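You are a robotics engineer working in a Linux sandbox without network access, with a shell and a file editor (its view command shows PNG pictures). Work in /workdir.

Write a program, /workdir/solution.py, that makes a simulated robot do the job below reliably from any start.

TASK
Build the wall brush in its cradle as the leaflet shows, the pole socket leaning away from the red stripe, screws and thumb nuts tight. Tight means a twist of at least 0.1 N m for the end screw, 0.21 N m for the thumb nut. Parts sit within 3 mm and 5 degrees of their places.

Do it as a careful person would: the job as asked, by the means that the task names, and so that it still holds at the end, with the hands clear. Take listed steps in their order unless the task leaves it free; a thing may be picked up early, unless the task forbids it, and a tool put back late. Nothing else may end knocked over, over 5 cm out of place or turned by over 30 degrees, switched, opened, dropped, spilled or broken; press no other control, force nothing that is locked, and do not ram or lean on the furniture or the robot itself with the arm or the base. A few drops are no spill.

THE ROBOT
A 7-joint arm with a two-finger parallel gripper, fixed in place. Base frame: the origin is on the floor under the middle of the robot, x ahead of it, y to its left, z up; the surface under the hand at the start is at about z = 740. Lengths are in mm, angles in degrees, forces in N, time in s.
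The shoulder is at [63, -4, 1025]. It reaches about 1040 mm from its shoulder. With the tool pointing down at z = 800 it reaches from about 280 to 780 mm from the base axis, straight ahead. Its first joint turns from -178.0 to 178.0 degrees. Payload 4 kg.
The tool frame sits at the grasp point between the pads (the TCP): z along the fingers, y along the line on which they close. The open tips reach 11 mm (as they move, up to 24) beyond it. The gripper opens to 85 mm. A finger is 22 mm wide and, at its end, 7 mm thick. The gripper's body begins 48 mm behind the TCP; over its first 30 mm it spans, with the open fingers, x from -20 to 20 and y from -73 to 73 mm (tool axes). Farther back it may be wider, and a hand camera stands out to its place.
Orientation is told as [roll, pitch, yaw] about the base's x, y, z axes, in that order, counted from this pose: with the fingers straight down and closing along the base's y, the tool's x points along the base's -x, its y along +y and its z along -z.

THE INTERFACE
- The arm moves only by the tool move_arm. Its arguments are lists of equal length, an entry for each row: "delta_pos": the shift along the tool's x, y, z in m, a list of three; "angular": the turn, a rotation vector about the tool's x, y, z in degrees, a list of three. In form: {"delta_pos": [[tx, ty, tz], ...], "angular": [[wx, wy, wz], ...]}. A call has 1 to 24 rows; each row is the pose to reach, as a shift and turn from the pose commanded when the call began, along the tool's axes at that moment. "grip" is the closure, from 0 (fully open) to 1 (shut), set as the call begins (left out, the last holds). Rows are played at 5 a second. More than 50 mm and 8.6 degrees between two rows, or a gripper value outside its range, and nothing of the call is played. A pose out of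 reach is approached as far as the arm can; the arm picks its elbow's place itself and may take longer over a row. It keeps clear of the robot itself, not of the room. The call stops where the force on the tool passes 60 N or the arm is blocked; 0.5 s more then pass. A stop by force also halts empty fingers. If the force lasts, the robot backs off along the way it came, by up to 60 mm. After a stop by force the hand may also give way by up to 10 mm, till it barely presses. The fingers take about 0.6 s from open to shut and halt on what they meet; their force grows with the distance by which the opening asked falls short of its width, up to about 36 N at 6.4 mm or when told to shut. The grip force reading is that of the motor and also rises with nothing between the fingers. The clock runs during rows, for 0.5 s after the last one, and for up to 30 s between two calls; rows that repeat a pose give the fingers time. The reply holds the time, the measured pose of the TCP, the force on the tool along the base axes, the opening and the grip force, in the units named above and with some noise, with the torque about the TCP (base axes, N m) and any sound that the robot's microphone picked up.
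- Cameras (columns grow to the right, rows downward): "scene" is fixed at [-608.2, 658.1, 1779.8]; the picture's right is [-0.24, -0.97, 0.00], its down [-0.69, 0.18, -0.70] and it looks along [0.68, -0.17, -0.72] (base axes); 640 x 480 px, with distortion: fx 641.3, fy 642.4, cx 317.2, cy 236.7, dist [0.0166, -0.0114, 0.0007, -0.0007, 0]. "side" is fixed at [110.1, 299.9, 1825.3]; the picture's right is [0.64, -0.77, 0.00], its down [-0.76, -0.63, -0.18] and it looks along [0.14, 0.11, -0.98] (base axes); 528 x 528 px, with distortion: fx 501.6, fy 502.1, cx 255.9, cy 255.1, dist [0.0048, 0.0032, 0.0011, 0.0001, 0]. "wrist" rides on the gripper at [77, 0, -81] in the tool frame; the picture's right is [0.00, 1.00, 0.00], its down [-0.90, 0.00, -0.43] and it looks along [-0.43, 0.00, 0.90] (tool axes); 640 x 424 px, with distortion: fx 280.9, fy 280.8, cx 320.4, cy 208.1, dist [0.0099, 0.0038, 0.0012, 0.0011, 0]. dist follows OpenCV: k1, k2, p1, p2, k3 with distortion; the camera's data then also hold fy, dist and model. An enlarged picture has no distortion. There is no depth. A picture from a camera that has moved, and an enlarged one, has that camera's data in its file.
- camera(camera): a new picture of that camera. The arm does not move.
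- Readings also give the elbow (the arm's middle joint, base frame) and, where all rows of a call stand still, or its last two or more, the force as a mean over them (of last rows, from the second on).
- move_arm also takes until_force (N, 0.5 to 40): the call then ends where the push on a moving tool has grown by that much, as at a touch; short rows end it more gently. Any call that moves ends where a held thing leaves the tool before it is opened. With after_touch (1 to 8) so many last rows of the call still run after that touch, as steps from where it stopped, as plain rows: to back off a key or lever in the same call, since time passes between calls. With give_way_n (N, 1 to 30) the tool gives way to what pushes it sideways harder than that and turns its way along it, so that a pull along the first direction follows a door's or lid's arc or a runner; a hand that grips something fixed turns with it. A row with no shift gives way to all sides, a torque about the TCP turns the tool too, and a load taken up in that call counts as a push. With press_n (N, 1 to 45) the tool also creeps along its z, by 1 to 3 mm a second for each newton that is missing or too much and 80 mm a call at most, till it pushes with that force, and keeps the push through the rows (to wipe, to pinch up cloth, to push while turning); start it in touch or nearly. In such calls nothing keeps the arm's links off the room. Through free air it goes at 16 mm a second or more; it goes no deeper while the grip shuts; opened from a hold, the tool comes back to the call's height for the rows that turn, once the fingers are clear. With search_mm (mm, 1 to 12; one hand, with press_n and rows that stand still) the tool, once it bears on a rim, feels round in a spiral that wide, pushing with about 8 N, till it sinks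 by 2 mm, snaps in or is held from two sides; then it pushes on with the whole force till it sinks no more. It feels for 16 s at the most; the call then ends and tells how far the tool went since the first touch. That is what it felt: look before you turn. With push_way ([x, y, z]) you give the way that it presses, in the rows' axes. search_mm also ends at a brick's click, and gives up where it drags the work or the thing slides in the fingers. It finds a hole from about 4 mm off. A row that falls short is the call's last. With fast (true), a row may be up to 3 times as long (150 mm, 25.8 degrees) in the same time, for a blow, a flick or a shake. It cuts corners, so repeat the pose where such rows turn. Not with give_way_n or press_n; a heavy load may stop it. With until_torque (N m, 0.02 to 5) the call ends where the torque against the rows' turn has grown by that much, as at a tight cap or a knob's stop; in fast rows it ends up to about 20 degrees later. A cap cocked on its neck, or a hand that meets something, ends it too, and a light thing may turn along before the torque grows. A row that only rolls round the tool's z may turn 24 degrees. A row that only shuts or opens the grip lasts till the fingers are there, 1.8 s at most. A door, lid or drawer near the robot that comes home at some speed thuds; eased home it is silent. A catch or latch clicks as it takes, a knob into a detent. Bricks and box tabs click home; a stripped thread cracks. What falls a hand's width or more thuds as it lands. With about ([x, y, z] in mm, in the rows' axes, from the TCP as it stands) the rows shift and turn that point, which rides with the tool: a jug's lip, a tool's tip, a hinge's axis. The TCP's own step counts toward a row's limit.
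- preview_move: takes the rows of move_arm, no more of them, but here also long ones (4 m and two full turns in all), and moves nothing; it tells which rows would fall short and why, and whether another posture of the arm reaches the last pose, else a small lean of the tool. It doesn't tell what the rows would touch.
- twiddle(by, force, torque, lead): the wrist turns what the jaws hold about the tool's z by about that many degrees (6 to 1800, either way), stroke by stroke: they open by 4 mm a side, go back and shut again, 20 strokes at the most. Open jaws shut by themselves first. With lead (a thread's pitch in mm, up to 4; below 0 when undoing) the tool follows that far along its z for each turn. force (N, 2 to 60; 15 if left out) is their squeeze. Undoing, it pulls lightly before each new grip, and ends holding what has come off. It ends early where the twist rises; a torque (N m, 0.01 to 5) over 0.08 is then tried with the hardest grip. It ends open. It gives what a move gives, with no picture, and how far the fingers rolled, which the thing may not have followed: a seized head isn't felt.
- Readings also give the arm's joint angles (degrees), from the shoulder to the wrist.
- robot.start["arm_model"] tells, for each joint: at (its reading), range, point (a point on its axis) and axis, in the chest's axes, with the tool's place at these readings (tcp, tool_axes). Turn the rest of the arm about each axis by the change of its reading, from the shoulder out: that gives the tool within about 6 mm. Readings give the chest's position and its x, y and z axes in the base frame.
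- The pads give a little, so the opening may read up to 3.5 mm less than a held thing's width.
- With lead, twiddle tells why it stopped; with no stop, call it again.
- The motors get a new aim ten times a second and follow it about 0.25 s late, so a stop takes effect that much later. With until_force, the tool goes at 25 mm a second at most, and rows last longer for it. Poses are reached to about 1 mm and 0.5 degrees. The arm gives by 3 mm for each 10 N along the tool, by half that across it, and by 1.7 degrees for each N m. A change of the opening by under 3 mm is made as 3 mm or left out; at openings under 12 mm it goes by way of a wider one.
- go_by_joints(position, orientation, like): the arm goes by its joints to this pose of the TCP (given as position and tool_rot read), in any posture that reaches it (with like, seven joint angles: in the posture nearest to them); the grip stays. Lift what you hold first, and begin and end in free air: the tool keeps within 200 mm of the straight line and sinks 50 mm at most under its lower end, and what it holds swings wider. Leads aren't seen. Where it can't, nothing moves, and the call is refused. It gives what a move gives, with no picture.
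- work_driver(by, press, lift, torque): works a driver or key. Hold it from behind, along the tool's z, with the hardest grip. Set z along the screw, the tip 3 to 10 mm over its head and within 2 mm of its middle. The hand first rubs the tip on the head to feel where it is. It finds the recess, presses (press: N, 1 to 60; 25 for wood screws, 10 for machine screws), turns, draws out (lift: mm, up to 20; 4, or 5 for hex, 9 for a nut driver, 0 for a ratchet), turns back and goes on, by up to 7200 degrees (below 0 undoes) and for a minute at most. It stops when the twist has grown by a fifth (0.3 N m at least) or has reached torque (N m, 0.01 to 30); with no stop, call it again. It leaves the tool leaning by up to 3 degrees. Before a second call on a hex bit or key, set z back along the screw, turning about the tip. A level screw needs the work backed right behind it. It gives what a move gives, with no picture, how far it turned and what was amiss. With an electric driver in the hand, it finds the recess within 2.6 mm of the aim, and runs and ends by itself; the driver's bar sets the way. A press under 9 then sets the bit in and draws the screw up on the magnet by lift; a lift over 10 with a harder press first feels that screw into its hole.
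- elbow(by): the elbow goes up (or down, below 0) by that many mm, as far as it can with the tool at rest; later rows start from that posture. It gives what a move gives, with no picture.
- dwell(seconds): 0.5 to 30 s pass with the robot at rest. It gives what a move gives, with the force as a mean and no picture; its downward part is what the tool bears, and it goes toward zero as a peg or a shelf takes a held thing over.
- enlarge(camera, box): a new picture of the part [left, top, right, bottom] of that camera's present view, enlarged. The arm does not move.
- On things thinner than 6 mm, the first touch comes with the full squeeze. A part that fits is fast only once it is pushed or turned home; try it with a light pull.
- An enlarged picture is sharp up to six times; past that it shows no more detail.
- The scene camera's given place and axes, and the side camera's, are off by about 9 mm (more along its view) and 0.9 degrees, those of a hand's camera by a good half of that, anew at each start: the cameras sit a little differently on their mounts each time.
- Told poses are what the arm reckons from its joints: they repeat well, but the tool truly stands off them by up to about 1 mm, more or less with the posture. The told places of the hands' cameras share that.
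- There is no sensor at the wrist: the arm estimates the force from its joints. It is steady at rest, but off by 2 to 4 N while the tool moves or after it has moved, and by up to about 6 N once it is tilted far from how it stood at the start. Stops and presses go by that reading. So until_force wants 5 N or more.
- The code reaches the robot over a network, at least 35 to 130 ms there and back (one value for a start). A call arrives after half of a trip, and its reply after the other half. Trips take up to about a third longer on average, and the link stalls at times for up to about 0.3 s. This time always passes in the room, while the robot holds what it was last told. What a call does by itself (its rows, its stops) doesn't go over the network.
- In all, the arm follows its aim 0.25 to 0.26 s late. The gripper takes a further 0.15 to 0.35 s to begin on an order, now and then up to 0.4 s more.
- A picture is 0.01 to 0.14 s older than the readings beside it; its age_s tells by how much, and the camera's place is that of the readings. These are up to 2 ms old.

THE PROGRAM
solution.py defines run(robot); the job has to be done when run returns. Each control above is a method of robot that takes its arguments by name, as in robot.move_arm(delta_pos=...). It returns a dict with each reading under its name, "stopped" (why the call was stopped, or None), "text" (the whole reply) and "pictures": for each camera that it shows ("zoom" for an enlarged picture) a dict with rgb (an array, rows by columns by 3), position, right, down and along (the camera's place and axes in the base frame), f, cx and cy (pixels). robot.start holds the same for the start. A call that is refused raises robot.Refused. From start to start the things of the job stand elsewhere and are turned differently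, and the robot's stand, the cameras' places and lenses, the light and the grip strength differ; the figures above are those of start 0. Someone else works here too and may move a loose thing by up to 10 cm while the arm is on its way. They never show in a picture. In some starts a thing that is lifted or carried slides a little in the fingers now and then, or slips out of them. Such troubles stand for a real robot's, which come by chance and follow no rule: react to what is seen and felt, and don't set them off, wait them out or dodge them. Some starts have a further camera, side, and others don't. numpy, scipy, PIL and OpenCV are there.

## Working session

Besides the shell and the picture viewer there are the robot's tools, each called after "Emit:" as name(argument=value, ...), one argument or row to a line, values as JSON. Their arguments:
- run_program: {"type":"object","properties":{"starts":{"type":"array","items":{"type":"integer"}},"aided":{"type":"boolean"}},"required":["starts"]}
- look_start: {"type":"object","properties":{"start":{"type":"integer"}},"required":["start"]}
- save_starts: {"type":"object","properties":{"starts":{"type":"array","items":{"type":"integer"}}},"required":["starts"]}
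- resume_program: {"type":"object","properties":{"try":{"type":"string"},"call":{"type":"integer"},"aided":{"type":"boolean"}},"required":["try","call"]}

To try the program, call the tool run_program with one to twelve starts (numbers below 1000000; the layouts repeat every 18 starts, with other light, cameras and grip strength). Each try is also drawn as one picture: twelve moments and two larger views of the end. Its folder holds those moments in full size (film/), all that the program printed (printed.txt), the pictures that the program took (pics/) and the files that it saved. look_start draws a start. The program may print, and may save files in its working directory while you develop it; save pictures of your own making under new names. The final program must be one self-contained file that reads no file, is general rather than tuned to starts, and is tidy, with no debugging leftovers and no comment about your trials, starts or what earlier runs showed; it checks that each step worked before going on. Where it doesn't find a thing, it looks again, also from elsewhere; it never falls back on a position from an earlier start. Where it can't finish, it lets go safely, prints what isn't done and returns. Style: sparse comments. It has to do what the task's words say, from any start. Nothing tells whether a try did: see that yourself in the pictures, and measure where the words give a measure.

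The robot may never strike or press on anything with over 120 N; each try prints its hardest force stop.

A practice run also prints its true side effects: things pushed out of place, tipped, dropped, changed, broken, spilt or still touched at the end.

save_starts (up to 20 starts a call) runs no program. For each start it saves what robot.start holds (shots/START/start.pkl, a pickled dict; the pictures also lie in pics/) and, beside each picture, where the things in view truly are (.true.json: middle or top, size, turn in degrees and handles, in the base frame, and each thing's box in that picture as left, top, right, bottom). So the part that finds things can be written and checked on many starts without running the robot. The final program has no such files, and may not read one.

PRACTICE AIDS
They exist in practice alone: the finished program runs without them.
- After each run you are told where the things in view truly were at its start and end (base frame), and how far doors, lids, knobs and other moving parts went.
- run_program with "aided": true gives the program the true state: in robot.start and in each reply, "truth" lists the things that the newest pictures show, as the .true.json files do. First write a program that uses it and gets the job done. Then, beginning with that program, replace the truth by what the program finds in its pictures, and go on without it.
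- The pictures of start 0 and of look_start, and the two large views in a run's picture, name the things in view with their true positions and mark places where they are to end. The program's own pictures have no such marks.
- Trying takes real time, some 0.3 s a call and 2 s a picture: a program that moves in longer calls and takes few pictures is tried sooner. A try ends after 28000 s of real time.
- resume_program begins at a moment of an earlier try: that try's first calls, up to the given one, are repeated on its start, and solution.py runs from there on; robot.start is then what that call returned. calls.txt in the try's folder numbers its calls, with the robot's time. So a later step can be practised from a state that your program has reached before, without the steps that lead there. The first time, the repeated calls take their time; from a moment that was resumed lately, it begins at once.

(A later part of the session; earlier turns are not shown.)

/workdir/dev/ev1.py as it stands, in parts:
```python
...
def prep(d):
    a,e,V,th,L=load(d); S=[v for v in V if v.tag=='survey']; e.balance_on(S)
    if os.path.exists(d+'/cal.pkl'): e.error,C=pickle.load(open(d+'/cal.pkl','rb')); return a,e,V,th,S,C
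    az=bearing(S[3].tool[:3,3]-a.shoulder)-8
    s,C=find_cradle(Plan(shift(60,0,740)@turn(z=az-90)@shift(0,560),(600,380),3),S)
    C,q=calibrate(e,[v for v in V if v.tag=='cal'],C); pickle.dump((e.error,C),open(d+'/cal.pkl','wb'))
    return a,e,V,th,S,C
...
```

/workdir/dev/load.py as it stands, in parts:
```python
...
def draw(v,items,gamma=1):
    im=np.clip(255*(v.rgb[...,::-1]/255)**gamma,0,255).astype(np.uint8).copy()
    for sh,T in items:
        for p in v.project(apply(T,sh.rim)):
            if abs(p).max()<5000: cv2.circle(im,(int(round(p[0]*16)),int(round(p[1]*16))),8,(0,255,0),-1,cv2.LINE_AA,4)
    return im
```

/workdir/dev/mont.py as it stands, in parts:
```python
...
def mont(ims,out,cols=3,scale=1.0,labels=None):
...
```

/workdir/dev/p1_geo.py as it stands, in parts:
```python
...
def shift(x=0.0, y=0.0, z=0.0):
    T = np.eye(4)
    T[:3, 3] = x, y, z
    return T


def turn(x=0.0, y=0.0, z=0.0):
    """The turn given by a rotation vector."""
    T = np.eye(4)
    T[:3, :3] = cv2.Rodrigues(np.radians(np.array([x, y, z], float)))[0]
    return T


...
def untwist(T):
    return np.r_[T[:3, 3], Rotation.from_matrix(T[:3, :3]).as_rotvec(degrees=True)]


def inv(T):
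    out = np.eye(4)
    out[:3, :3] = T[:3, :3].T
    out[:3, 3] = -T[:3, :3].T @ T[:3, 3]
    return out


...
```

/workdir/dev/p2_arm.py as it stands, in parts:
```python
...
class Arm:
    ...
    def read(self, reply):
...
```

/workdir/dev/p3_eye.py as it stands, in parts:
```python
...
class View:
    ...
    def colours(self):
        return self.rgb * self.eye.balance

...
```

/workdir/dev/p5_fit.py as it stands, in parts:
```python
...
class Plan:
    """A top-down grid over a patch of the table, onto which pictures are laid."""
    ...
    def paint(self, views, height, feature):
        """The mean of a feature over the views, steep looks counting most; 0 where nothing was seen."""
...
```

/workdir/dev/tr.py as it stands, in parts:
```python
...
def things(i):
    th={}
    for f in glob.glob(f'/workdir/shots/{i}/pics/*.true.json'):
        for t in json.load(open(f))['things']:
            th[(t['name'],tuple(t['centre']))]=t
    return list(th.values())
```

```bash
cd /workdir; cat dev/p3_eye.py dev/p4_parts.py dev/p5_fit.py
```

```text
# ---------------------------------------------------------------- pictures

def camera_pose(picture):
    T = shift(*picture['position'])
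    u, _, v = np.linalg.svd(np.array([picture['right'], picture['down'], picture['along']]).T)
    T[:3, :3] = u @ v
    return T


class Eye:
    """The wrist camera: its told mount, the error of that mount, and how it renders the table's colour."""

    def __init__(self, arm):
        self.arm = arm
        self.whole = arm.robot.start['pictures']['wrist']
        self.told_mount = inv(arm.pose) @ camera_pose(self.whole)
        self.error = np.eye(4)
        self.balance = np.ones(3, np.float32)

    @property
    def mount(self):
        return self.told_mount @ self.error

    def pixels(self, points, tool):
        """Where points fall in the whole picture, and how deep they lie."""
        p = apply(inv(tool @ self.mount), points)
        depth = np.maximum(p[:, 2:], 1)
        return p[:, :2] / depth * self.whole['f'] + [self.whole['cx'], self.whole['cy']], depth[:, 0]

    def balance_on(self, views):
        """Scales the colours so that the table, the commonest brown, reads (130, 100, 70)."""
        rgb = np.concatenate([view.rgb[view.unveiled()][::7] for view in views])
        r, g, b = rgb.T
        brown = (r > 1.08 * g) & (r < 1.7 * g) & (r > 1.42 * b) & (g < 2 * b) & (g > 30)
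        if brown.sum() < 500:
            raise Trouble('the table was not seen')
        self.balance = (np.array([130, 100, 70]) / np.median(rgb[brown], 0)).astype(np.float32)

    def look(self, points=None):
        """A picture, enlarged on these points."""
        size = np.array(self.whole['rgb'].shape[1::-1], float)
        middle, half = size / 2, size / 2
        if points is not None:
            seen = np.clip(self.pixels(points, self.arm.pose)[0], 0, size)
            low, high = seen.min(0), seen.max(0)
            half = size / 2 * np.clip(((high - low) / size).max(), 1 / 6, 1)
            middle = np.clip((low + high) / 2, half, size - half)
        edges = [int(round(v)) for v in np.r_[middle - half, middle + half]]
        reply = self.arm.call('enlarge', camera='wrist', box=edges)
        return View(self, reply['pictures']['zoom'], self.arm.opening)


class View:
    def __init__(self, eye, picture, opening):
        self.eye, self.opening = eye, opening
        self.rgb = picture['rgb'].astype(np.float32)
        self.f, self.centre = picture['f'], np.array([picture['cx'], picture['cy']])
        self.tool = camera_pose(picture) @ inv(eye.told_mount)

    @property
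    def camera(self):
        return self.tool @ self.eye.mount

    @property
    def colours(self):
        return self.rgb * self.eye.balance

    def project(self, points):
        p = apply(inv(self.camera), points)
        return p[..., :2] / np.maximum(p[..., 2:], 1) * self.f + self.centre

    def cast(self, pixels, height):
        """The points at this height that the pixels show."""
        camera = self.camera
        rays = np.c_[(np.asarray(pixels, float) - self.centre) / self.f, np.ones(len(pixels))] @ camera[:3, :3].T
        return camera[:3, 3] + rays * ((height - camera[2, 3]) / np.minimum(rays[:, 2], -0.02))[:, None]

    def inside(self, pixels, border=0.0):
        return ((pixels >= border) & (pixels <= np.array(self.rgb.shape[1::-1]) - 1 - border)).all(-1)

    def hand(self):
        return placed(self.tool, finger_boxes(self.opening) + PALM)

    def unveiled(self, boxes=(), grow=2):
        """The pixels that neither the hand nor these boxes cover."""
        mask = np.ones(self.rgb.shape[:2], np.uint8)
        signs = np.array(list(itertools.product((-1, 1), repeat=3)))
        for pose, half in self.hand() + list(boxes):
            corners = apply(pose, signs * (half + grow))
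            if (apply(inv(self.camera), corners)[:, 2] > 1).any():
                cv2.fillConvexPoly(mask, cv2.convexHull(np.clip(self.project(corners), -2e4, 2e4).astype(np.int32)), 0)
        return mask > 0


def sample(image, pixels):
    maps = pixels.reshape(-1, pixels.shape[-2], 2).astype(np.float32)
    out = cv2.remap(image, maps[..., 0], maps[..., 1], cv2.INTER_LINEAR, borderMode=cv2.BORDER_REPLICATE)
    return out.reshape(pixels.shape[:-1] + image.shape[2:])


# ---------------------------------------------------------------- the parts

def tinted(rgb, tint):
    """Which colours are of this tint; the table counts as (130, 100, 70)."""
    r, g, b = np.moveaxis(rgb + 1.0, -1, 0)
    grey = (b > 0.69 * r) & (b < 1.15 * r)
    brown = (b > 0.38 * r) & (b < 0.66 * r) & (r < 1.7 * g)
    return {'red': lambda: (r > 2.1 * g) & (r > 45),
            'blue': lambda: (b > 1.25 * r) & (b > 35),
            'yellow': lambda: (b < 0.56 * g) & (g > 120) & (r < 1.8 * g),
            'white': lambda: grey & (g > 150),
            'paper': lambda: grey & (g > 110),
            'dark': lambda: grey & (g < 115),
            'wood': lambda: brown & (g > 122),
            'table': lambda: brown & (g < 135)}[tint]()


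def rectangle(length, width, x=0.0, y=0.0):
    return np.array([[1, 1], [-1, 1], [-1, -1], [1, -1]]) * [length / 2, width / 2] + [x, y]


def circle(diameter, x=0.0, y=0.0):
    return polar(diameter / 2, np.arange(0, 360, 15)).T + [x, y]


class Shape:
    """A kind of part: the tint, height and outlines of its top face, and the boxes that it fills."""

    def __init__(self, tint, top, outline, holes=(), boxes=None, period=180, veils=()):
        self.tint, self.top, self.outline, self.holes, self.period = tint, top, outline, list(holes), period
        low, high = outline.min(0), outline.max(0)
        self.boxes = boxes or [box((low[0], high[0]), (low[1], high[1]), (0, top))]
        self.veils = list(veils)
        self.radius = norm(outline).max()
        points, normals = [], []
        for polygon, sign in [(outline, 1)] + [(hole, -1) for hole in holes]:
            for a, b in zip(polygon, np.roll(polygon, -1, 0)):
                length, along = norm(b - a), unit(b - a)
                steps = [length / 2] if length < 8 else np.linspace(2.5, length - 2.5, int(min(length / 1.8, 45)))
                points += [[*(a + along * s), top] for s in steps]
                normals += [[sign * along[1], -sign * along[0], 0]] * len(steps)
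        self.rim, self.outward = np.array(points), np.array(normals)


SCREW_HOLES, STUDS, WINDOWS = (-136, 136), (-54, 54), (-96, -48, 0, 48, 96)
LEDGE = 40.0
TUBE = shift(z=6) @ turn(x=-25)
TUBE_BOX = placed(TUBE, [box(15, 15, (0, 92))])
STUD_BOXES = [box((x - 4, x + 4), 4, (15, 35)) for x in STUDS]
POST_BOXES = [box((x * 125, x * 159), 34, (0, 49)) for x in (-1, 1)]
DRIVER_BOXES = [box(14, 14, (84, 190)), box(3, 3, (0, 84))]
BOARD = turn(x=-30)

CRADLE = Shape('red', 8.4, rectangle(170, 18, y=-34), period=360, veils=POST_BOXES,
               boxes=[box(165, 45, (0, 8))] + POST_BOXES)
FRAME = Shape('blue', 12, rectangle(300, 50),
              [rectangle(41, 31, x) for x in WINDOWS] + [circle(6, x) for x in SCREW_HOLES])
BACK = Shape('blue', 15, rectangle(300, 50), [circle(6.8, x) for x in SCREW_HOLES], veils=STUD_BOXES,
             boxes=[box(150, 25, (0, 15))] + STUD_BOXES)
WHITE, BLACK, YELLOW = [Shape(tint, 48, rectangle(46, 36), boxes=[box(23, 18, (40, 48)), box(20, 15, (0, 40))])
                        for tint in ('white', 'dark', 'yellow')]
SOCKET = Shape('white', 6, rectangle(140, 44), [circle(9.6, x) for x in STUDS], period=360,
               veils=TUBE_BOX + [box(19, 21, (6, 24))], boxes=[box(70, 22, (0, 6))] + TUBE_BOX)
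NUT = Shape('dark', 17, circle(27), [circle(9)], period=0)
TOOL_BLOCK = Shape('wood', 70, rectangle(105, 70), [circle(9)])
SCREW_BLOCK = Shape('wood', 18, rectangle(80, 36))
REST = Shape('dark', 12, np.array([[85, 9], [-85, 9], [-85, 30], [-95, 30], [-95, -30], [-85, -30], [-85, -9],
                                   [85, -9], [85, -30], [95, -30], [95, 30], [85, 30]], float),
             boxes=[box(85, 9, (0, 12)), box((85, 95), 30, (0, 12)), box((-95, -85), 30, (0, 12))])
DRIVER = Shape('red', 180, circle(26), boxes=DRIVER_BOXES, period=0)
LEAFLET = Shape('paper', 0, rectangle(420, 14, y=7), period=360,
                boxes=placed(BOARD, [box(225, (-4, 10), (0, 315))]))


# ---------------------------------------------------------------- finding and fitting

class Plan:
    """A top-down grid over a patch of the table, onto which pictures are laid."""

    def __init__(self, middle, half, cell):
        self.middle, self.cell = middle, cell
        self.xs, self.ys = [np.arange(-h, h + cell / 2, cell) for h in half]

    def points(self, height):
        x, y = np.meshgrid(self.xs, self.ys)
        return apply(self.middle, np.stack([x, y, np.full_like(x, height)], -1))

    def paint(self, views, height, feature):
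        """The mean of a feature over the views, steep looks counting most; 0 where nothing was seen."""
        points = self.points(height)
        total, weight = np.zeros((2,) + points.shape[:2], np.float32)
        for view in views:
            pixels, rays = view.project(points), view.camera[:3, 3] - points
            w = view.inside(pixels) * sample(view.unveiled().astype(np.float32), pixels)
            w = w * np.clip(rays[..., 2] / norm(rays), 0, 1) ** 6
            total += w * sample(feature(view).astype(np.float32), pixels)
            weight += w
        return total / (weight + 0.01)

    def stencil(self, polygons, holes, yaw, radius):
        size = int((radius + 12) / self.cell)
        image = np.zeros((2 * size + 1,) * 2, np.uint8)
        for value, group in ((255, polygons), (0, holes)):
            for polygon in group:
                corners = polygon @ turn(z=yaw)[:2, :2].T / self.cell + size
                cv2.fillPoly(image, [np.round(corners * 16).astype(np.int32)], value, cv2.LINE_4, 4)
        return image > 0

    def peaks(self, scores, yaws, apart, count):
        """The best places as (score, pose), at least this far apart."""
        best, which = np.max(scores, 0), np.argmax(scores, 0)
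        out = []
        for _ in range(count):
            row, col = np.unravel_index(best.argmax(), best.shape)
            pose = self.middle @ shift(self.xs[col], self.ys[row]) @ turn(z=yaws[which[row, col]])
            out.append((float(best[row, col]), pose))
            best[np.hypot(*np.meshgrid(self.xs - self.xs[col], self.ys - self.ys[row])) < apart] = -9
        return out

    def match(self, shape, views, count=1, yaws=None, veto=()):
        """Places where the shape's top face, and not its surroundings, shows its tint."""
        image = self.paint(views, shape.top, lambda view: tinted(view.colours, shape.tint))
        if yaws is None:
            yaws = np.arange(0, shape.period or 1, min(np.degrees(1.5 * self.cell / shape.radius), 12))
        allowed = distance(self.points(shape.top / 2), veto) > 0
        scores = []
        for yaw in yaws:
            face = self.stencil([shape.outline], shape.holes, yaw, shape.radius)
            ring = ~face & (ndimage.distance_transform_edt(~face) * self.cell < 7)
            kernel = (face / face.sum() - ring / ring.sum()).astype(np.float32)
            scores.append(cv2.filter2D(image, -1, kernel, borderType=cv2.BORDER_CONSTANT) * allowed)
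        return self.peaks(scores, yaws, 24, count)


def profiles(view, points, outward, along, reach):
    """Colours on short lines across the edges: line middles, directions, steps and the colours."""
    pixels = view.project(points)
    tangent = unit(view.project(points + 0.3 * along) - pixels)
    normal = tangent[:, ::-1] * [1, -1]
    normal *= np.sign(((view.project(points + 0.3 * outward) - pixels) * normal).sum(1))[:, None]
    span = int(np.ceil(reach)) + 5
    steps = np.arange(-span, span + 1.0)
    line = pixels[:, None] + steps[:, None] * normal[:, None]
    colours = np.mean([sample(view.colours, line + k * tangent[:, None]) for k in (-2, -1, 0, 1, 2)], 0)
    return pixels, normal, steps, colours


def ridges(colours):
    """How fast the colour changes, where that peaks, and the peak's offset from the step."""
    change = norm(ndimage.gaussian_filter1d(colours, 0.9, axis=1, order=1, mode='nearest'))
    before, after = np.roll(change, 1, 1), np.roll(change, -1, 1)
    peak = (change >= before) & (change > after)
    peak[:, :4] = peak[:, -4:] = False
    return change, peak, np.clip(0.5 * (after - before) / np.maximum(2 * change - before - after, 1e-6), -0.5, 0.5)


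def scale_at(view, point):
    """Pixels to the millimetre."""
    return view.f / max(apply(inv(view.camera), point)[2], 30)


def trace(view, shape, pose, reach, veils):
    """Finds the rim of the top face near where the pose puts it: (points, pixels, normals, share found)."""
    points, outward = apply(pose, shape.rim), shape.outward @ pose[:3, :3].T
    eye = view.camera[:3, 3]
    seen = view.inside(view.project(points), 6) & ~hidden(eye, points, view.hand() + placed(pose, shape.veils), 1.2)
    seen &= ~hidden(eye, points, veils, 0.5)
    if seen.sum() < 4:
        return shape.rim[:0], np.zeros((0, 2)), np.zeros((0, 2)), 0
    points, outward = points[seen], outward[seen]
    pixels, normal, steps, colours = profiles(view, points, outward, np.cross(pose[:3, 2], outward),
                                              max(reach * scale_at(view, points.mean(0)), 2))
    change, peak, offset = ridges(colours)
    within, beyond = np.roll(colours, 3, 1), np.roll(colours, -3, 1)
    contrast = norm(within - beyond) / (norm(within) + 15)
    good = peak & tinted(within, shape.tint) & (contrast > 0.1)
    good &= ~tinted(beyond, shape.tint) | (norm(beyond) < 0.88 * norm(within))
    good &= change > 0.3 * (change * good).max(1, keepdims=True)
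    found, first = good.any(1), good.argmax(1)
    pixels = pixels + (steps[first] + offset[np.arange(len(first)), first])[:, None] * normal
    return shape.rim[seen][found], pixels[found], normal[found], len(points)


def misses(view, pose, traced):
    points, pixels, normal, _ = traced
    return ((view.project(apply(pose, points)) - pixels) * normal).sum(1)


def solve(residuals, x, spread, cut, trust):
    """Robust least squares; x is drawn toward 0 by its spread, and residuals beyond cut do not count."""
    for _ in range(4):
        r = residuals(x)
        J = np.array([(residuals(x + 0.01 * e) - r) / 0.01 for e in np.eye(len(x))]).T
        w = trust * np.clip(1 - (r / cut) ** 2, 0, 1) ** 2
        x = x - np.linalg.solve(J.T @ (J * w[:, None]) + np.diag(spread ** -2.0), J.T @ (w * r) + x / spread ** 2)
    return x


STANDING = (30, 30, 0.3, 0.1, 0.1, 20)
LEANING = (30, 30, 10, 15, 8, 20)


def fit(shape, pose, views, spread=STANDING, reaches=(5, 2.5, 1, 0.6), veils=(), held=False, tracer=trace):
    """Refines a pose (in the tool's frame if held); returns it with the share of the rim that bears it out."""
    x, spread = np.zeros(6), np.array(spread, float)
    bases = [view.tool @ pose if held else pose for view in views]
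    scales = [scale_at(view, base[:3, 3]) for view, base in zip(views, bases)]
    share = 0.0
    for reach in reaches:
        traces = [tracer(view, shape, base @ twist(x), reach, veils) for view, base in zip(views, bases)]
        counts = [len(traced[0]) for traced in traces]
        if sum(counts) < 8:
            return pose, 0.0

        def residuals(v):
            return np.concatenate([misses(view, base @ twist(v), traced)
                                   for view, base, traced in zip(views, bases, traces)])

        x = solve(residuals, x, spread, np.repeat([max(1.3 * reach * s, 2) for s in scales], counts),
                  np.repeat([100 / (n + 20) for n in counts], counts))
        close = np.abs(residuals(x)) < np.repeat([max(0.35 * s, 0.9) for s in scales], counts)
        share = close.sum() / max(sum(traced[3] for traced in traces), 25)
    return pose @ twist(x), float(share)


def calibrate(eye, views, cradle):
    """Finds the camera's mounting error and the cradle's pose from views of the stripe."""
    spread, x = np.array([6, 6, 6, 1, 1, 1, 30, 30, 1.5, 0.02, 0.02, 10]), np.zeros(12)
    for reach in (14, 8, 4, 2, 1):
        eye.error = twist(x)
        traces = [trace(view, CRADLE, cradle @ twist(x[6:]), reach, ()) for view in views]
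        counts = [len(traced[0]) for traced in traces]
        scales = [scale_at(view, cradle[:3, 3]) for view in views]
        ends = np.concatenate([np.abs(traced[0][:, 0]) > 84 for traced in traces])

        def residuals(v):
            eye.error = twist(v)
            return np.concatenate([misses(view, cradle @ twist(v[6:]), traced) / scale
                                   for view, traced, scale in zip(views, traces, scales)])

        x = solve(residuals, x, spread, 1.5 * reach, np.repeat([30 / (n + 20) for n in counts], counts) * (1 + 3 * ends))
    close = np.abs(residuals(x)) < 0.7
    return cradle @ twist(x[6:]), close.mean() if close[ends].sum() > 8 else 0.0
```

```bash
cd /workdir; cat dev/ex4.py dev/load.py dev/ev1.py dev/tr.py dev/mont.py
```

```text
import pickle
def find_cradle(plan,views):
    def plated(pose):
        patch=Plan(pose@shift(y=8),(110,25),4)
        return patch.paint(views,8,lambda v:tinted(v.colours,'dark')|tinted(v.colours,'blue')).mean()
    found=[(s,T) for s,T in plan.match(CRADLE,views,3)]
    found+=[(s,T@shift(y=-68)@turn(z=180)) for s,T in found]
    return max(found,key=lambda f:f[0]+plated(f[1]))
def vantage(arm,point,dist,boxes,slant=12,eye=None):
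    az=bearing(np.asarray(point)-arm.shoulder); now=yaw_and_lean(arm.pose)[0]
    sight=np.array([-np.sin(np.radians(slant)),0,np.cos(np.radians(slant))])
    poses,costs=[],[]
    for spin,out,side in itertools.product(range(-120,121,30),range(0,50,8),(-12,0,12)):
        lean=polar(out,az)+polar(side,az+90)
        T=tool_pose((0,0,0),az-180+spin,lean)
        T[:3,3]=point-apply(T,eye.mount[:3,3]+dist*sight)
        poses.append(T); costs.append(np.degrees(np.arccos(-(T[:3,:3]@sight)[2]))+0.3*norm(lean)+0.06*abs(wrap(az-180+spin-now)))
    ok=arm.slack(poses)>2
    for i in np.argsort(costs):
        if ok[i] and arm.clearance([poses[i]],hand_points(arm.opening),boxes)[0]>25: return poses[i]
    raise Trouble('no vantage')
def run(robot):
    arm=Arm(robot); eye=Eye(arm)
    pic=robot.start['pictures']['scene']; rgb=pic['rgb'].astype(float)
    rows,cols=np.nonzero((rgb[...,2]>1.5*rgb[...,0])&(rgb[...,2]>50))
    cam=camera_pose(pic); rays=np.c_[(cols-pic['cx'])/pic['f'],(rows-pic['cy'])/pic['f'],np.ones(len(rows))]@cam[:3,:3].T
    P=cam[:3,3]+rays*((755-cam[2,3])/rays[:,2])[:,None]-arm.shoulder
    P=P[norm(P[:,:2])<950]; az0=bearing(np.median(P,0))
    log=[]; th={}
    def shot(tag,pts=None):
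        v=eye.look(pts); log.append(dict(tag=tag,pic=arm.reply['pictures']['zoom'],w=arm.opening,q=arm.joints,truth=arm.reply.get('truth')))
        for t in arm.reply.get('truth'): th[(t['name'],tuple(t['centre']))]=t
        return v
    for t in robot.start['truth']: th[(t['name'],tuple(t['centre']))]=t
    azs=az0+np.linspace(-42,58,7)
    if bearing(arm.pose[:3,3]-arm.shoulder)>az0: azs=azs[::-1]
    try:
        arm.line(shift(z=max(1090-arm.pose[2,3],1))@arm.pose); arm.raise_elbow(); arm.mend_posture()
        V=[]
        for az in azs:
            T=tool_pose([*(arm.shoulder[:2]+polar(560,az)),1080],az-90)
            arm.travel(T,hand_points(85),[box(2000,2000,(0,1020))])
            V.append(shot('survey',apply(T,[[160,-350,340],[160,350,340],[-200,0,340]])))
        eye.balance_on(V)
        plan=Plan(shift(*arm.shoulder[:2],740)@turn(z=az0-90)@shift(0,560),(600,380),3)
        s,C=find_cradle(plan,V)
        s2,D=plan.match(DRIVER,V)[0]
        boxes=[box(2000,2000,(0,840))]+placed(D,[box(40,40,(0,200))])+placed(C@shift(0,190),placed(BOARD,[box(260,(-4,10),(0,315))]))
        mid=apply(C,[0,-34,8]); az=bearing(mid-arm.shoulder); W=[]
        for spin,pitch,dist in [(90,25,240),(90,-5,290),(0,20,260),(-90,25,240),(-90,-5,290),(-150,0,270)]:
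            T=turn(z=az-180+spin)@turn(y=pitch)@TOOL_DOWN
            T[:3,3]=mid-apply(T@eye.mount,[0,0,dist])
            arm.travel(T,hand_points(85),boxes)
            W.append(shot('cal',apply(C,[[x,y,8] for x in(-125,125) for y in(-60,45)])))
        C2,q=calibrate(eye,W,C); print('cal',np.round(untwist(eye.error),1),np.round(untwist(C2),1),round(q,2))
        boxes[0]=box(2000,2000,(0,815))
        todo=[t for t in th.values() if t['name'] in('end screw','thumb nut','pole socket','brush frame','brush back')]
        for n in('vinyl','concrete','grout'): todo+=[t for t in th.values() if t['name'].startswith(n)][:1]
        todo.append(dict(name='driver',centre=[*D[:2,3],830],size=[120,0,0]))
        todo.sort(key=lambda t:bearing(np.array(t['centre'])-arm.shoulder))
        for t in todo:
            if t['name']=='pole socket': boxes+=[(shift(*t['centre']),np.array([50,50,50.]))]
        for t in todo:
            c=np.array(t['centre']); r=max(t['size'])/2+18
            try:
                arm.travel(vantage(arm,c,310 if r>100 or t['name']=='driver' else 220,boxes,25 if r>100 else 12,eye),hand_points(85),boxes)
            except Trouble as e: print(t['name'],e); continue
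            shot(t['name'],c+r*np.array([[1,0,0],[-1,0,0],[0,1,0],[0,-1,0]]))
    finally:
        pickle.dump(dict(log=log,start=robot.start),open('log.pkl','wb'))
import sys,pickle,glob,time,re,os; sys.path.insert(0,'/workdir/dev')
for f in sorted(glob.glob('/workdir/dev/p[1-7]_*.py')): exec(compile(open(f).read(),f,'exec'))
from mont import mont
np.set_printoptions(suppress=True,precision=2,linewidth=200)
class Rb: pass
def load(d):
    L=pickle.load(open(d+'/log.pkl','rb')); r=Rb(); r.start=L['start']; a=Arm(r); e=Eye(a)
    V=[View(e,l['pic'],l['w']) for l in L['log']]
    th={}
    for v,l in zip(V,L['log']):
        v.tag=l['tag']; v.truth=l.get('truth'); v.l=l
        for t in (l.get('truth') or []):
            th.setdefault((t['name'],tuple(t['centre'])),t)
    return a,e,V,list(th.values()),L
def draw(v,items,gamma=1):
    im=np.clip(255*(v.rgb[...,::-1]/255)**gamma,0,255).astype(np.uint8).copy()
    for sh,T in items:
        for p in v.project(apply(T,sh.rim)):
            if abs(p).max()<5000: cv2.circle(im,(int(round(p[0]*16)),int(round(p[1]*16))),8,(0,255,0),-1,cv2.LINE_AA,4)
    return im
exec(open('/workdir/dev/load.py').read())
exec(open('/workdir/dev/ex4.py').read().split('def vantage')[0])
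SH={'brush frame':FRAME,'brush back':BACK,'vinyl bristle block':WHITE,'concrete bristle block':BLACK,'grout bristle block':YELLOW,'pole socket':SOCKET,'thumb nut':NUT,'driver':TOOL_BLOCK}
def prep(d):
    a,e,V,th,L=load(d); S=[v for v in V if v.tag=='survey']; e.balance_on(S)
    if os.path.exists(d+'/cal.pkl'): e.error,C=pickle.load(open(d+'/cal.pkl','rb')); return a,e,V,th,S,C
    az=bearing(S[3].tool[:3,3]-a.shoulder)-8
    s,C=find_cradle(Plan(shift(60,0,740)@turn(z=az-90)@shift(0,560),(600,380),3),S)
    C,q=calibrate(e,[v for v in V if v.tag=='cal'],C); pickle.dump((e.error,C),open(d+'/cal.pkl','wb'))
    return a,e,V,th,S,C
def true_pose(t):
    T=shift(*t['centre'][:2],740)@turn(z=t['yaw'])
    if t['name']=='pole socket': T=T@shift(y=-15)
    if t['name']=='brush frame': T=shift(z=t['centre'][2]-746)@T
    return T
if __name__=='__main__':
  ims=[]
  for d in sys.argv[1:]:
    a,e,V,th,S,C=prep(d); print(d)
    print('  cal views',*[untwist(inv(C)@fit(CRADLE,C,[v])[0])[[0,1,5]] for v in V if v.tag=='cal'])
    for v in V:
        if v.tag not in SH: continue
        sh=SH[v.tag]; mid=v.cast(np.array([[320,212.]]),760)[0]
        c=[t for t in th if t['name']==('tool block' if v.tag=='driver' else v.tag)]
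        if not c: continue
        t=min(c,key=lambda t:norm(np.array(t['centre'])-mid)); T=true_pose(t)
        F,q=fit(sh,T@shift(2,-2)@turn(z=1),[v],LEANING if sh is FRAME else (30,30,10,.1,.1,20),reaches=(9,5,2.5,1,.6) if sh is FRAME else (5,2.5,1,.6))
        print('  ',v.tag[:12],round(q,2),untwist(inv(T)@F),t['tilt'])
        ims.append(draw(v,[(sh,F)]))
  mont(ims[:18],'/workdir/pics/a.png',5,0.6)
import pickle, json, glob, numpy as np
def things(i):
    th={}
    for f in glob.glob(f'/workdir/shots/{i}/pics/*.true.json'):
        for t in json.load(open(f))['things']:
            th[(t['name'],tuple(t['centre']))]=t
    return list(th.values())
import sys,cv2,numpy as np
def mont(ims,out,cols=3,scale=1.0,labels=None):
    ims=[cv2.imread(i) if isinstance(i,str) else i for i in ims]
    h=max(i.shape[0] for i in ims); w=max(i.shape[1] for i in ims)
    ims=[cv2.copyMakeBorder(i,0,h-i.shape[0],0,w-i.shape[1],0) for i in ims]
    if labels:
        for i,l in zip(ims,labels): cv2.putText(i,str(l),(5,18),0,0.6,(0,255,255),2)
    while len(ims)%cols: ims.append(np.zeros_like(ims[0]))
    m=np.vstack([np.hstack(ims[i:i+cols]) for i in range(0,len(ims),cols)])
    if scale!=1: m=cv2.resize(m,None,fx=scale,fy=scale,interpolation=cv2.INTER_AREA)
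    cv2.imwrite(out,m)
if __name__=='__main__':
    fs=sys.argv[4:]
    mont(fs,sys.argv[1],int(sys.argv[2]),float(sys.argv[3]),[f.split('/')[-1][:-4] for f in fs])
```

View /workdir/start0/pics/000_scene.png

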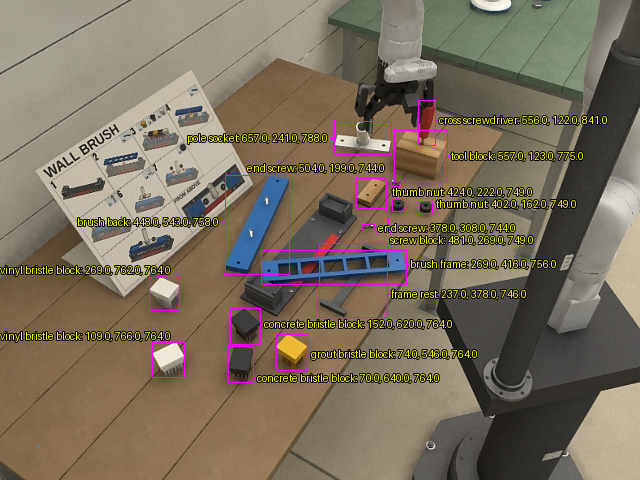

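```bash
cd /workdir; ls runs/006_start36 runs/006_start36/pics | head -50; cat > /tmp/a.py <<'E'
exec(open('/workdir/dev/ev1.py').read().split("if __name__")[0])
a,e,V,th,S,C=prep('/workdir/runs/006_start36')
for t in th: print(t)
print([v.tag for v in V])
print(untwist(C))
mont([draw(v,[]) for v in V if v.tag!='cal'],'/workdir/pics/a.png',4,0.7)
E
python3 /tmp/a.py
```

```text
runs/006_start36:
cal.pkl
calls.txt
film
film.png
log.pkl
pics
printed.txt
solution.py

runs/006_start36/pics:
000_scene.json
000_scene.png
000_side.json
000_side.png
000_wrist.json
000_wrist.png
003_zoom.json
003_zoom.png
006_zoom.json
006_zoom.png
008_zoom.json
008_zoom.png
010_zoom.json
010_zoom.png
013_zoom.json
013_zoom.png
015_zoom.json
015_zoom.png
018_zoom.json
018_zoom.png
026_zoom.json
026_zoom.png
028_zoom.json
028_zoom.png
033_zoom.json
033_zoom.png
038_zoom.json
038_zoom.png
041_zoom.json
041_zoom.png
043_zoom.json
043_zoom.png
046_zoom.json
046_zoom.png
048_zoom.json
048_zoom.png
050_zoom.json
050_zoom.png
053_zoom.json
{'name': 'brush frame', 'centre': [269.0, 416.0, 756.0], 'size': [300.0, 50.0, 12.0], 'yaw': -97.0, 'tilt': 7, 'foot_top_z': [746.0, 767.0]}
{'name': 'vinyl bristle block', 'centre': [109.0, 766.0, 764.0], 'size': [46.0, 36.0, 48.0], 'yaw': -71.0, 'tilt': 0, 'foot_top_z': [740.0, 788.0]}
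{'name': 'concrete bristle block', 'centre': [152.0, 620.0, 764.0], 'size': [46.0, 36.0, 48.0], 'yaw': 30.0, 'tilt': 0, 'foot_top_z': [740.0, 788.0]}
{'name': 'grout bristle block', 'centre': [74.0, 546.0, 764.0], 'size': [46.0, 36.0, 48.0], 'yaw': -140.0, 'tilt': 0, 'foot_top_z': [740.0, 788.0]}
{'name': 'concrete bristle block', 'centre': [70.0, 640.0, 764.0], 'size': [46.0, 36.0, 48.0], 'yaw': -22.0, 'tilt': 0, 'foot_top_z': [740.0, 788.0]}
{'name': 'vinyl bristle block', 'centre': [269.0, 762.0, 764.0], 'size': [46.0, 36.0, 48.0], 'yaw': -131.0, 'tilt': 0, 'foot_top_z': [740.0, 788.0]}
{'name': 'brush back', 'centre': [448.0, 543.0, 758.0], 'size': [300.0, 50.0, 35.0], 'yaw': -29.0, 'tilt': 0, 'foot_top_z': [740.0, 775.0]}
{'name': 'pole socket', 'centre': [657.0, 241.0, 788.0], 'size': [140.0, 74.0, 96.0], 'yaw': 66.0, 'tilt': 0, 'foot_top_z': [740.0, 836.0]}
{'name': 'end screw', 'centre': [378.0, 308.0, 744.0], 'size': [11.0, 11.0, 26.0], 'yaw': 86.0, 'tilt': 82, 'foot_top_z': [737.0, 751.0]}
{'name': 'thumb nut', 'centre': [424.0, 222.0, 749.0], 'size': [28.0, 28.0, 17.0], 'yaw': -158.0, 'tilt': 0, 'foot_top_z': [740.0, 757.0]}
{'name': 'end screw', 'centre': [504.0, 199.0, 744.0], 'size': [11.0, 11.0, 26.0], 'yaw': -138.0, 'tilt': 82, 'foot_top_z': [737.0, 751.0]}
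{'name': 'thumb nut', 'centre': [402.0, 162.0, 749.0], 'size': [28.0, 28.0, 17.0], 'yaw': 50.0, 'tilt': 0, 'foot_top_z': [740.0, 757.0]}
{'name': 'cross screwdriver', 'centre': [556.0, 122.0, 841.0], 'size': [32.0, 28.0, 190.0], 'yaw': 51.0, 'tilt': 1, 'foot_top_z': [746.0, 936.0]}
{'name': 'tool block', 'centre': [557.0, 123.0, 775.0], 'size': [105.0, 70.0, 70.0], 'yaw': 51.0, 'tilt': 0, 'foot_top_z': [740.0, 810.0]}
{'name': 'screw block', 'centre': [481.0, 269.0, 749.0], 'size': [80.0, 36.0, 18.0], 'yaw': -45.0, 'tilt': 0, 'foot_top_z': [740.0, 758.0]}
{'name': 'frame rest', 'centre': [237.0, 378.0, 746.0], 'size': [190.0, 60.0, 12.0], 'yaw': -45.0, 'tilt': 0, 'foot_top_z': [740.0, 752.0]}
{'name': 'leaflet', 'centre': [512.0, 756.0, 873.0], 'size': [420.0, 193.0, 265.0], 'yaw': -48.0, 'tilt': 0, 'foot_top_z': [740.0, 1005.0]}
['survey', 'survey', 'survey', 'survey', 'survey', 'survey', 'survey', 'cal', 'cal', 'cal', 'cal', 'cal', 'cal', 'driver', 'pole socket', 'end screw', 'thumb nut', 'thumb nut', 'end screw', 'brush back', 'brush frame', 'concrete bristle block', 'vinyl bristle block', 'grout bristle block']
[327.99 470.16 740.35  -0.    -0.   -44.89]
```

View /workdir/pics/a.png

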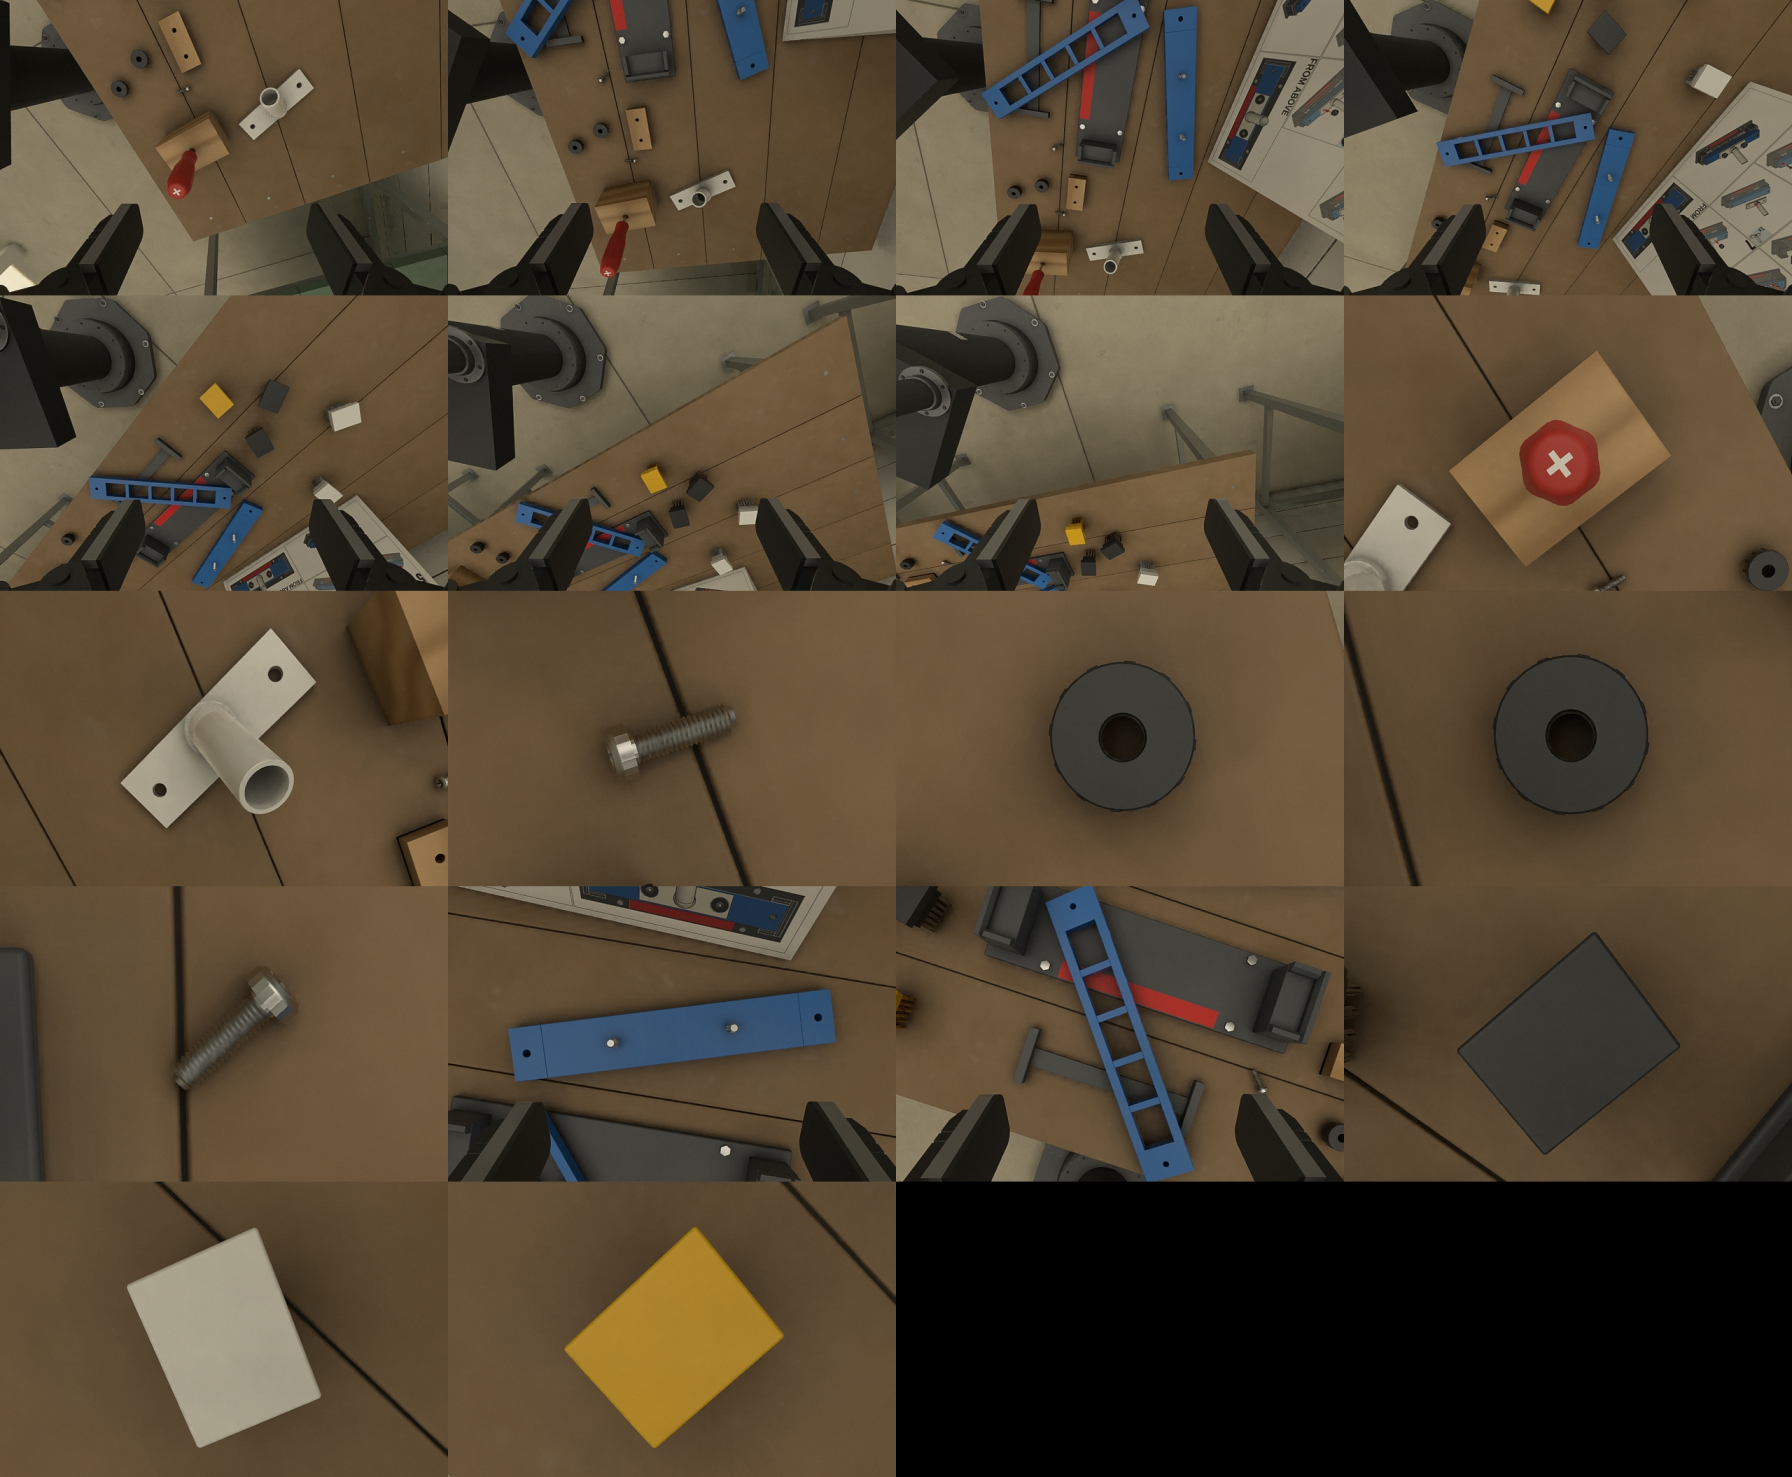

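```bash
cd /workdir; cat > /tmp/a.py <<'E'
exec(open('/workdir/dev/ev1.py').read().split("if __name__")[0])
ims=[]
def metal(v):
    r,g,b=np.moveaxis(cv2.GaussianBlur(v.colours,(0,0),0.6),-1,0)
    return np.clip(((g+b)/(r+8)-1.25)/0.35,0,1)
for d in (36,4,43,53):
    a,e,V,th,S,C=prep(f'/workdir/runs/006_start{d}')
    for t in th:
        if t['name']=='leaflet': print(d,untwist(inv(C)@shift(*t['centre'])@turn(z=t['yaw'])),t['size'])
    for v in V:
        if v.tag=='end screw':
            ims.append(cv2.resize(np.clip(v.colours[62:362,170:470,::-1]*1.3,0,255).astype(np.uint8),(300,300)))
            ims.append(cv2.cvtColor((metal(v)[62:362,170:470]*255).astype(np.uint8),cv2.COLOR_GRAY2BGR))
    for t in th:
        if t['name']=='end screw':
            p=Plan(shift(*t['centre'][:2],740),(75,75),1.5)
            ims.append(cv2.cvtColor(cv2.resize((p.paint(S,5,metal)*255).astype(np.uint8),(300,300)),cv2.COLOR_GRAY2BGR))
mont(ims,'/workdir/pics/a.png',6,1)
E
python3 /tmp/a.py; cat > /tmp/b.py <<'E'
import sys; sys.path.insert(0,'/workdir/dev')
from tr import *
for i in range(18):
    th=things(i); g=lambda n:[t for t in th if t['name']==n]
    print(i,[(t['centre'],t['yaw']) for t in g('leaflet')],[(t['centre'][:2],t['yaw']) for t in g('frame rest')],[(t['centre'][:2],t['yaw'],round(np.hypot(t['centre'][0]-60,t['centre'][1]))) for t in g('tool block')],[(t['centre'][:2],t['yaw']) for t in g('screw block')])
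E
python3 /tmp/b.py
```

```text
36 [-71.38 332.37 132.65  -0.     0.    -3.11] [420.0, 193.0, 265.0]
4 [  2.29 325.21 133.36  -0.    -0.    -9.5 ] [420.0, 193.0, 265.0]
43 [-33.91 338.38 132.83  -0.     0.   -13.13] [420.0, 193.0, 265.0]
53 [-41.68 325.77 132.8   -0.     0.     0.04] [420.0, 193.0, 265.0]
0 [] [([237.0, 378.0], -45.0)] [([557.0, 123.0], 51.0, 512)] [([481.0, 269.0], -45.0)]
1 [] [([284.0, 291.0], -50.0)] [([592.0, 47.0], 26.0, 534)] [([552.0, 198.0], -45.0)]
2 [] [([375.0, 327.0], -46.0)] [] []
3 [] [([399.0, 253.0], -42.0)] [] []
4 [] [([378.0, 308.0], -45.0)] [([658.0, 28.0], 65.0, 599)] [([622.0, 198.0], -45.0)]
5 [] [([354.0, 387.0], -32.0)] [([675.0, 147.0], 67.0, 632)] [([622.0, 269.0], -45.0)]
6 [] [([272.0, 343.0], -45.0)] [] []
7 [] [([378.0, 237.0], -45.0)] [([708.0, 12.0], 66.0, 648)] [([622.0, 127.0], -45.0)]
8 [] [([272.0, 343.0], -45.0)] [([614.0, 80.0], 18.0, 560)] [([516.0, 233.0], -45.0)]
9 [] [([343.0, 343.0], -45.0)] [] []
10 [] [] [([643.0, 187.0], 39.0, 612)] [([552.0, 269.0], -45.0)]
11 [] [([237.0, 378.0], -45.0)] [([554.0, 133.0], 24.0, 512)] [([481.0, 269.0], -45.0)]
12 [] [([398.0, 221.0], -41.0)] [([663.0, 18.0], 75.0, 603)] [([587.0, 163.0], -45.0)]
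13 [] [([386.0, 250.0], -40.0)] [] []
14 [] [([343.0, 272.0], -45.0)] [([710.0, 33.0], 24.0, 651)] [([587.0, 163.0], -45.0)]
15 [] [([378.0, 308.0], -45.0)] [] [([622.0, 198.0], -45.0)]
16 [] [([237.0, 378.0], -45.0)] [] []
17 [] [([330.0, 231.0], -90.0)] [] []
```

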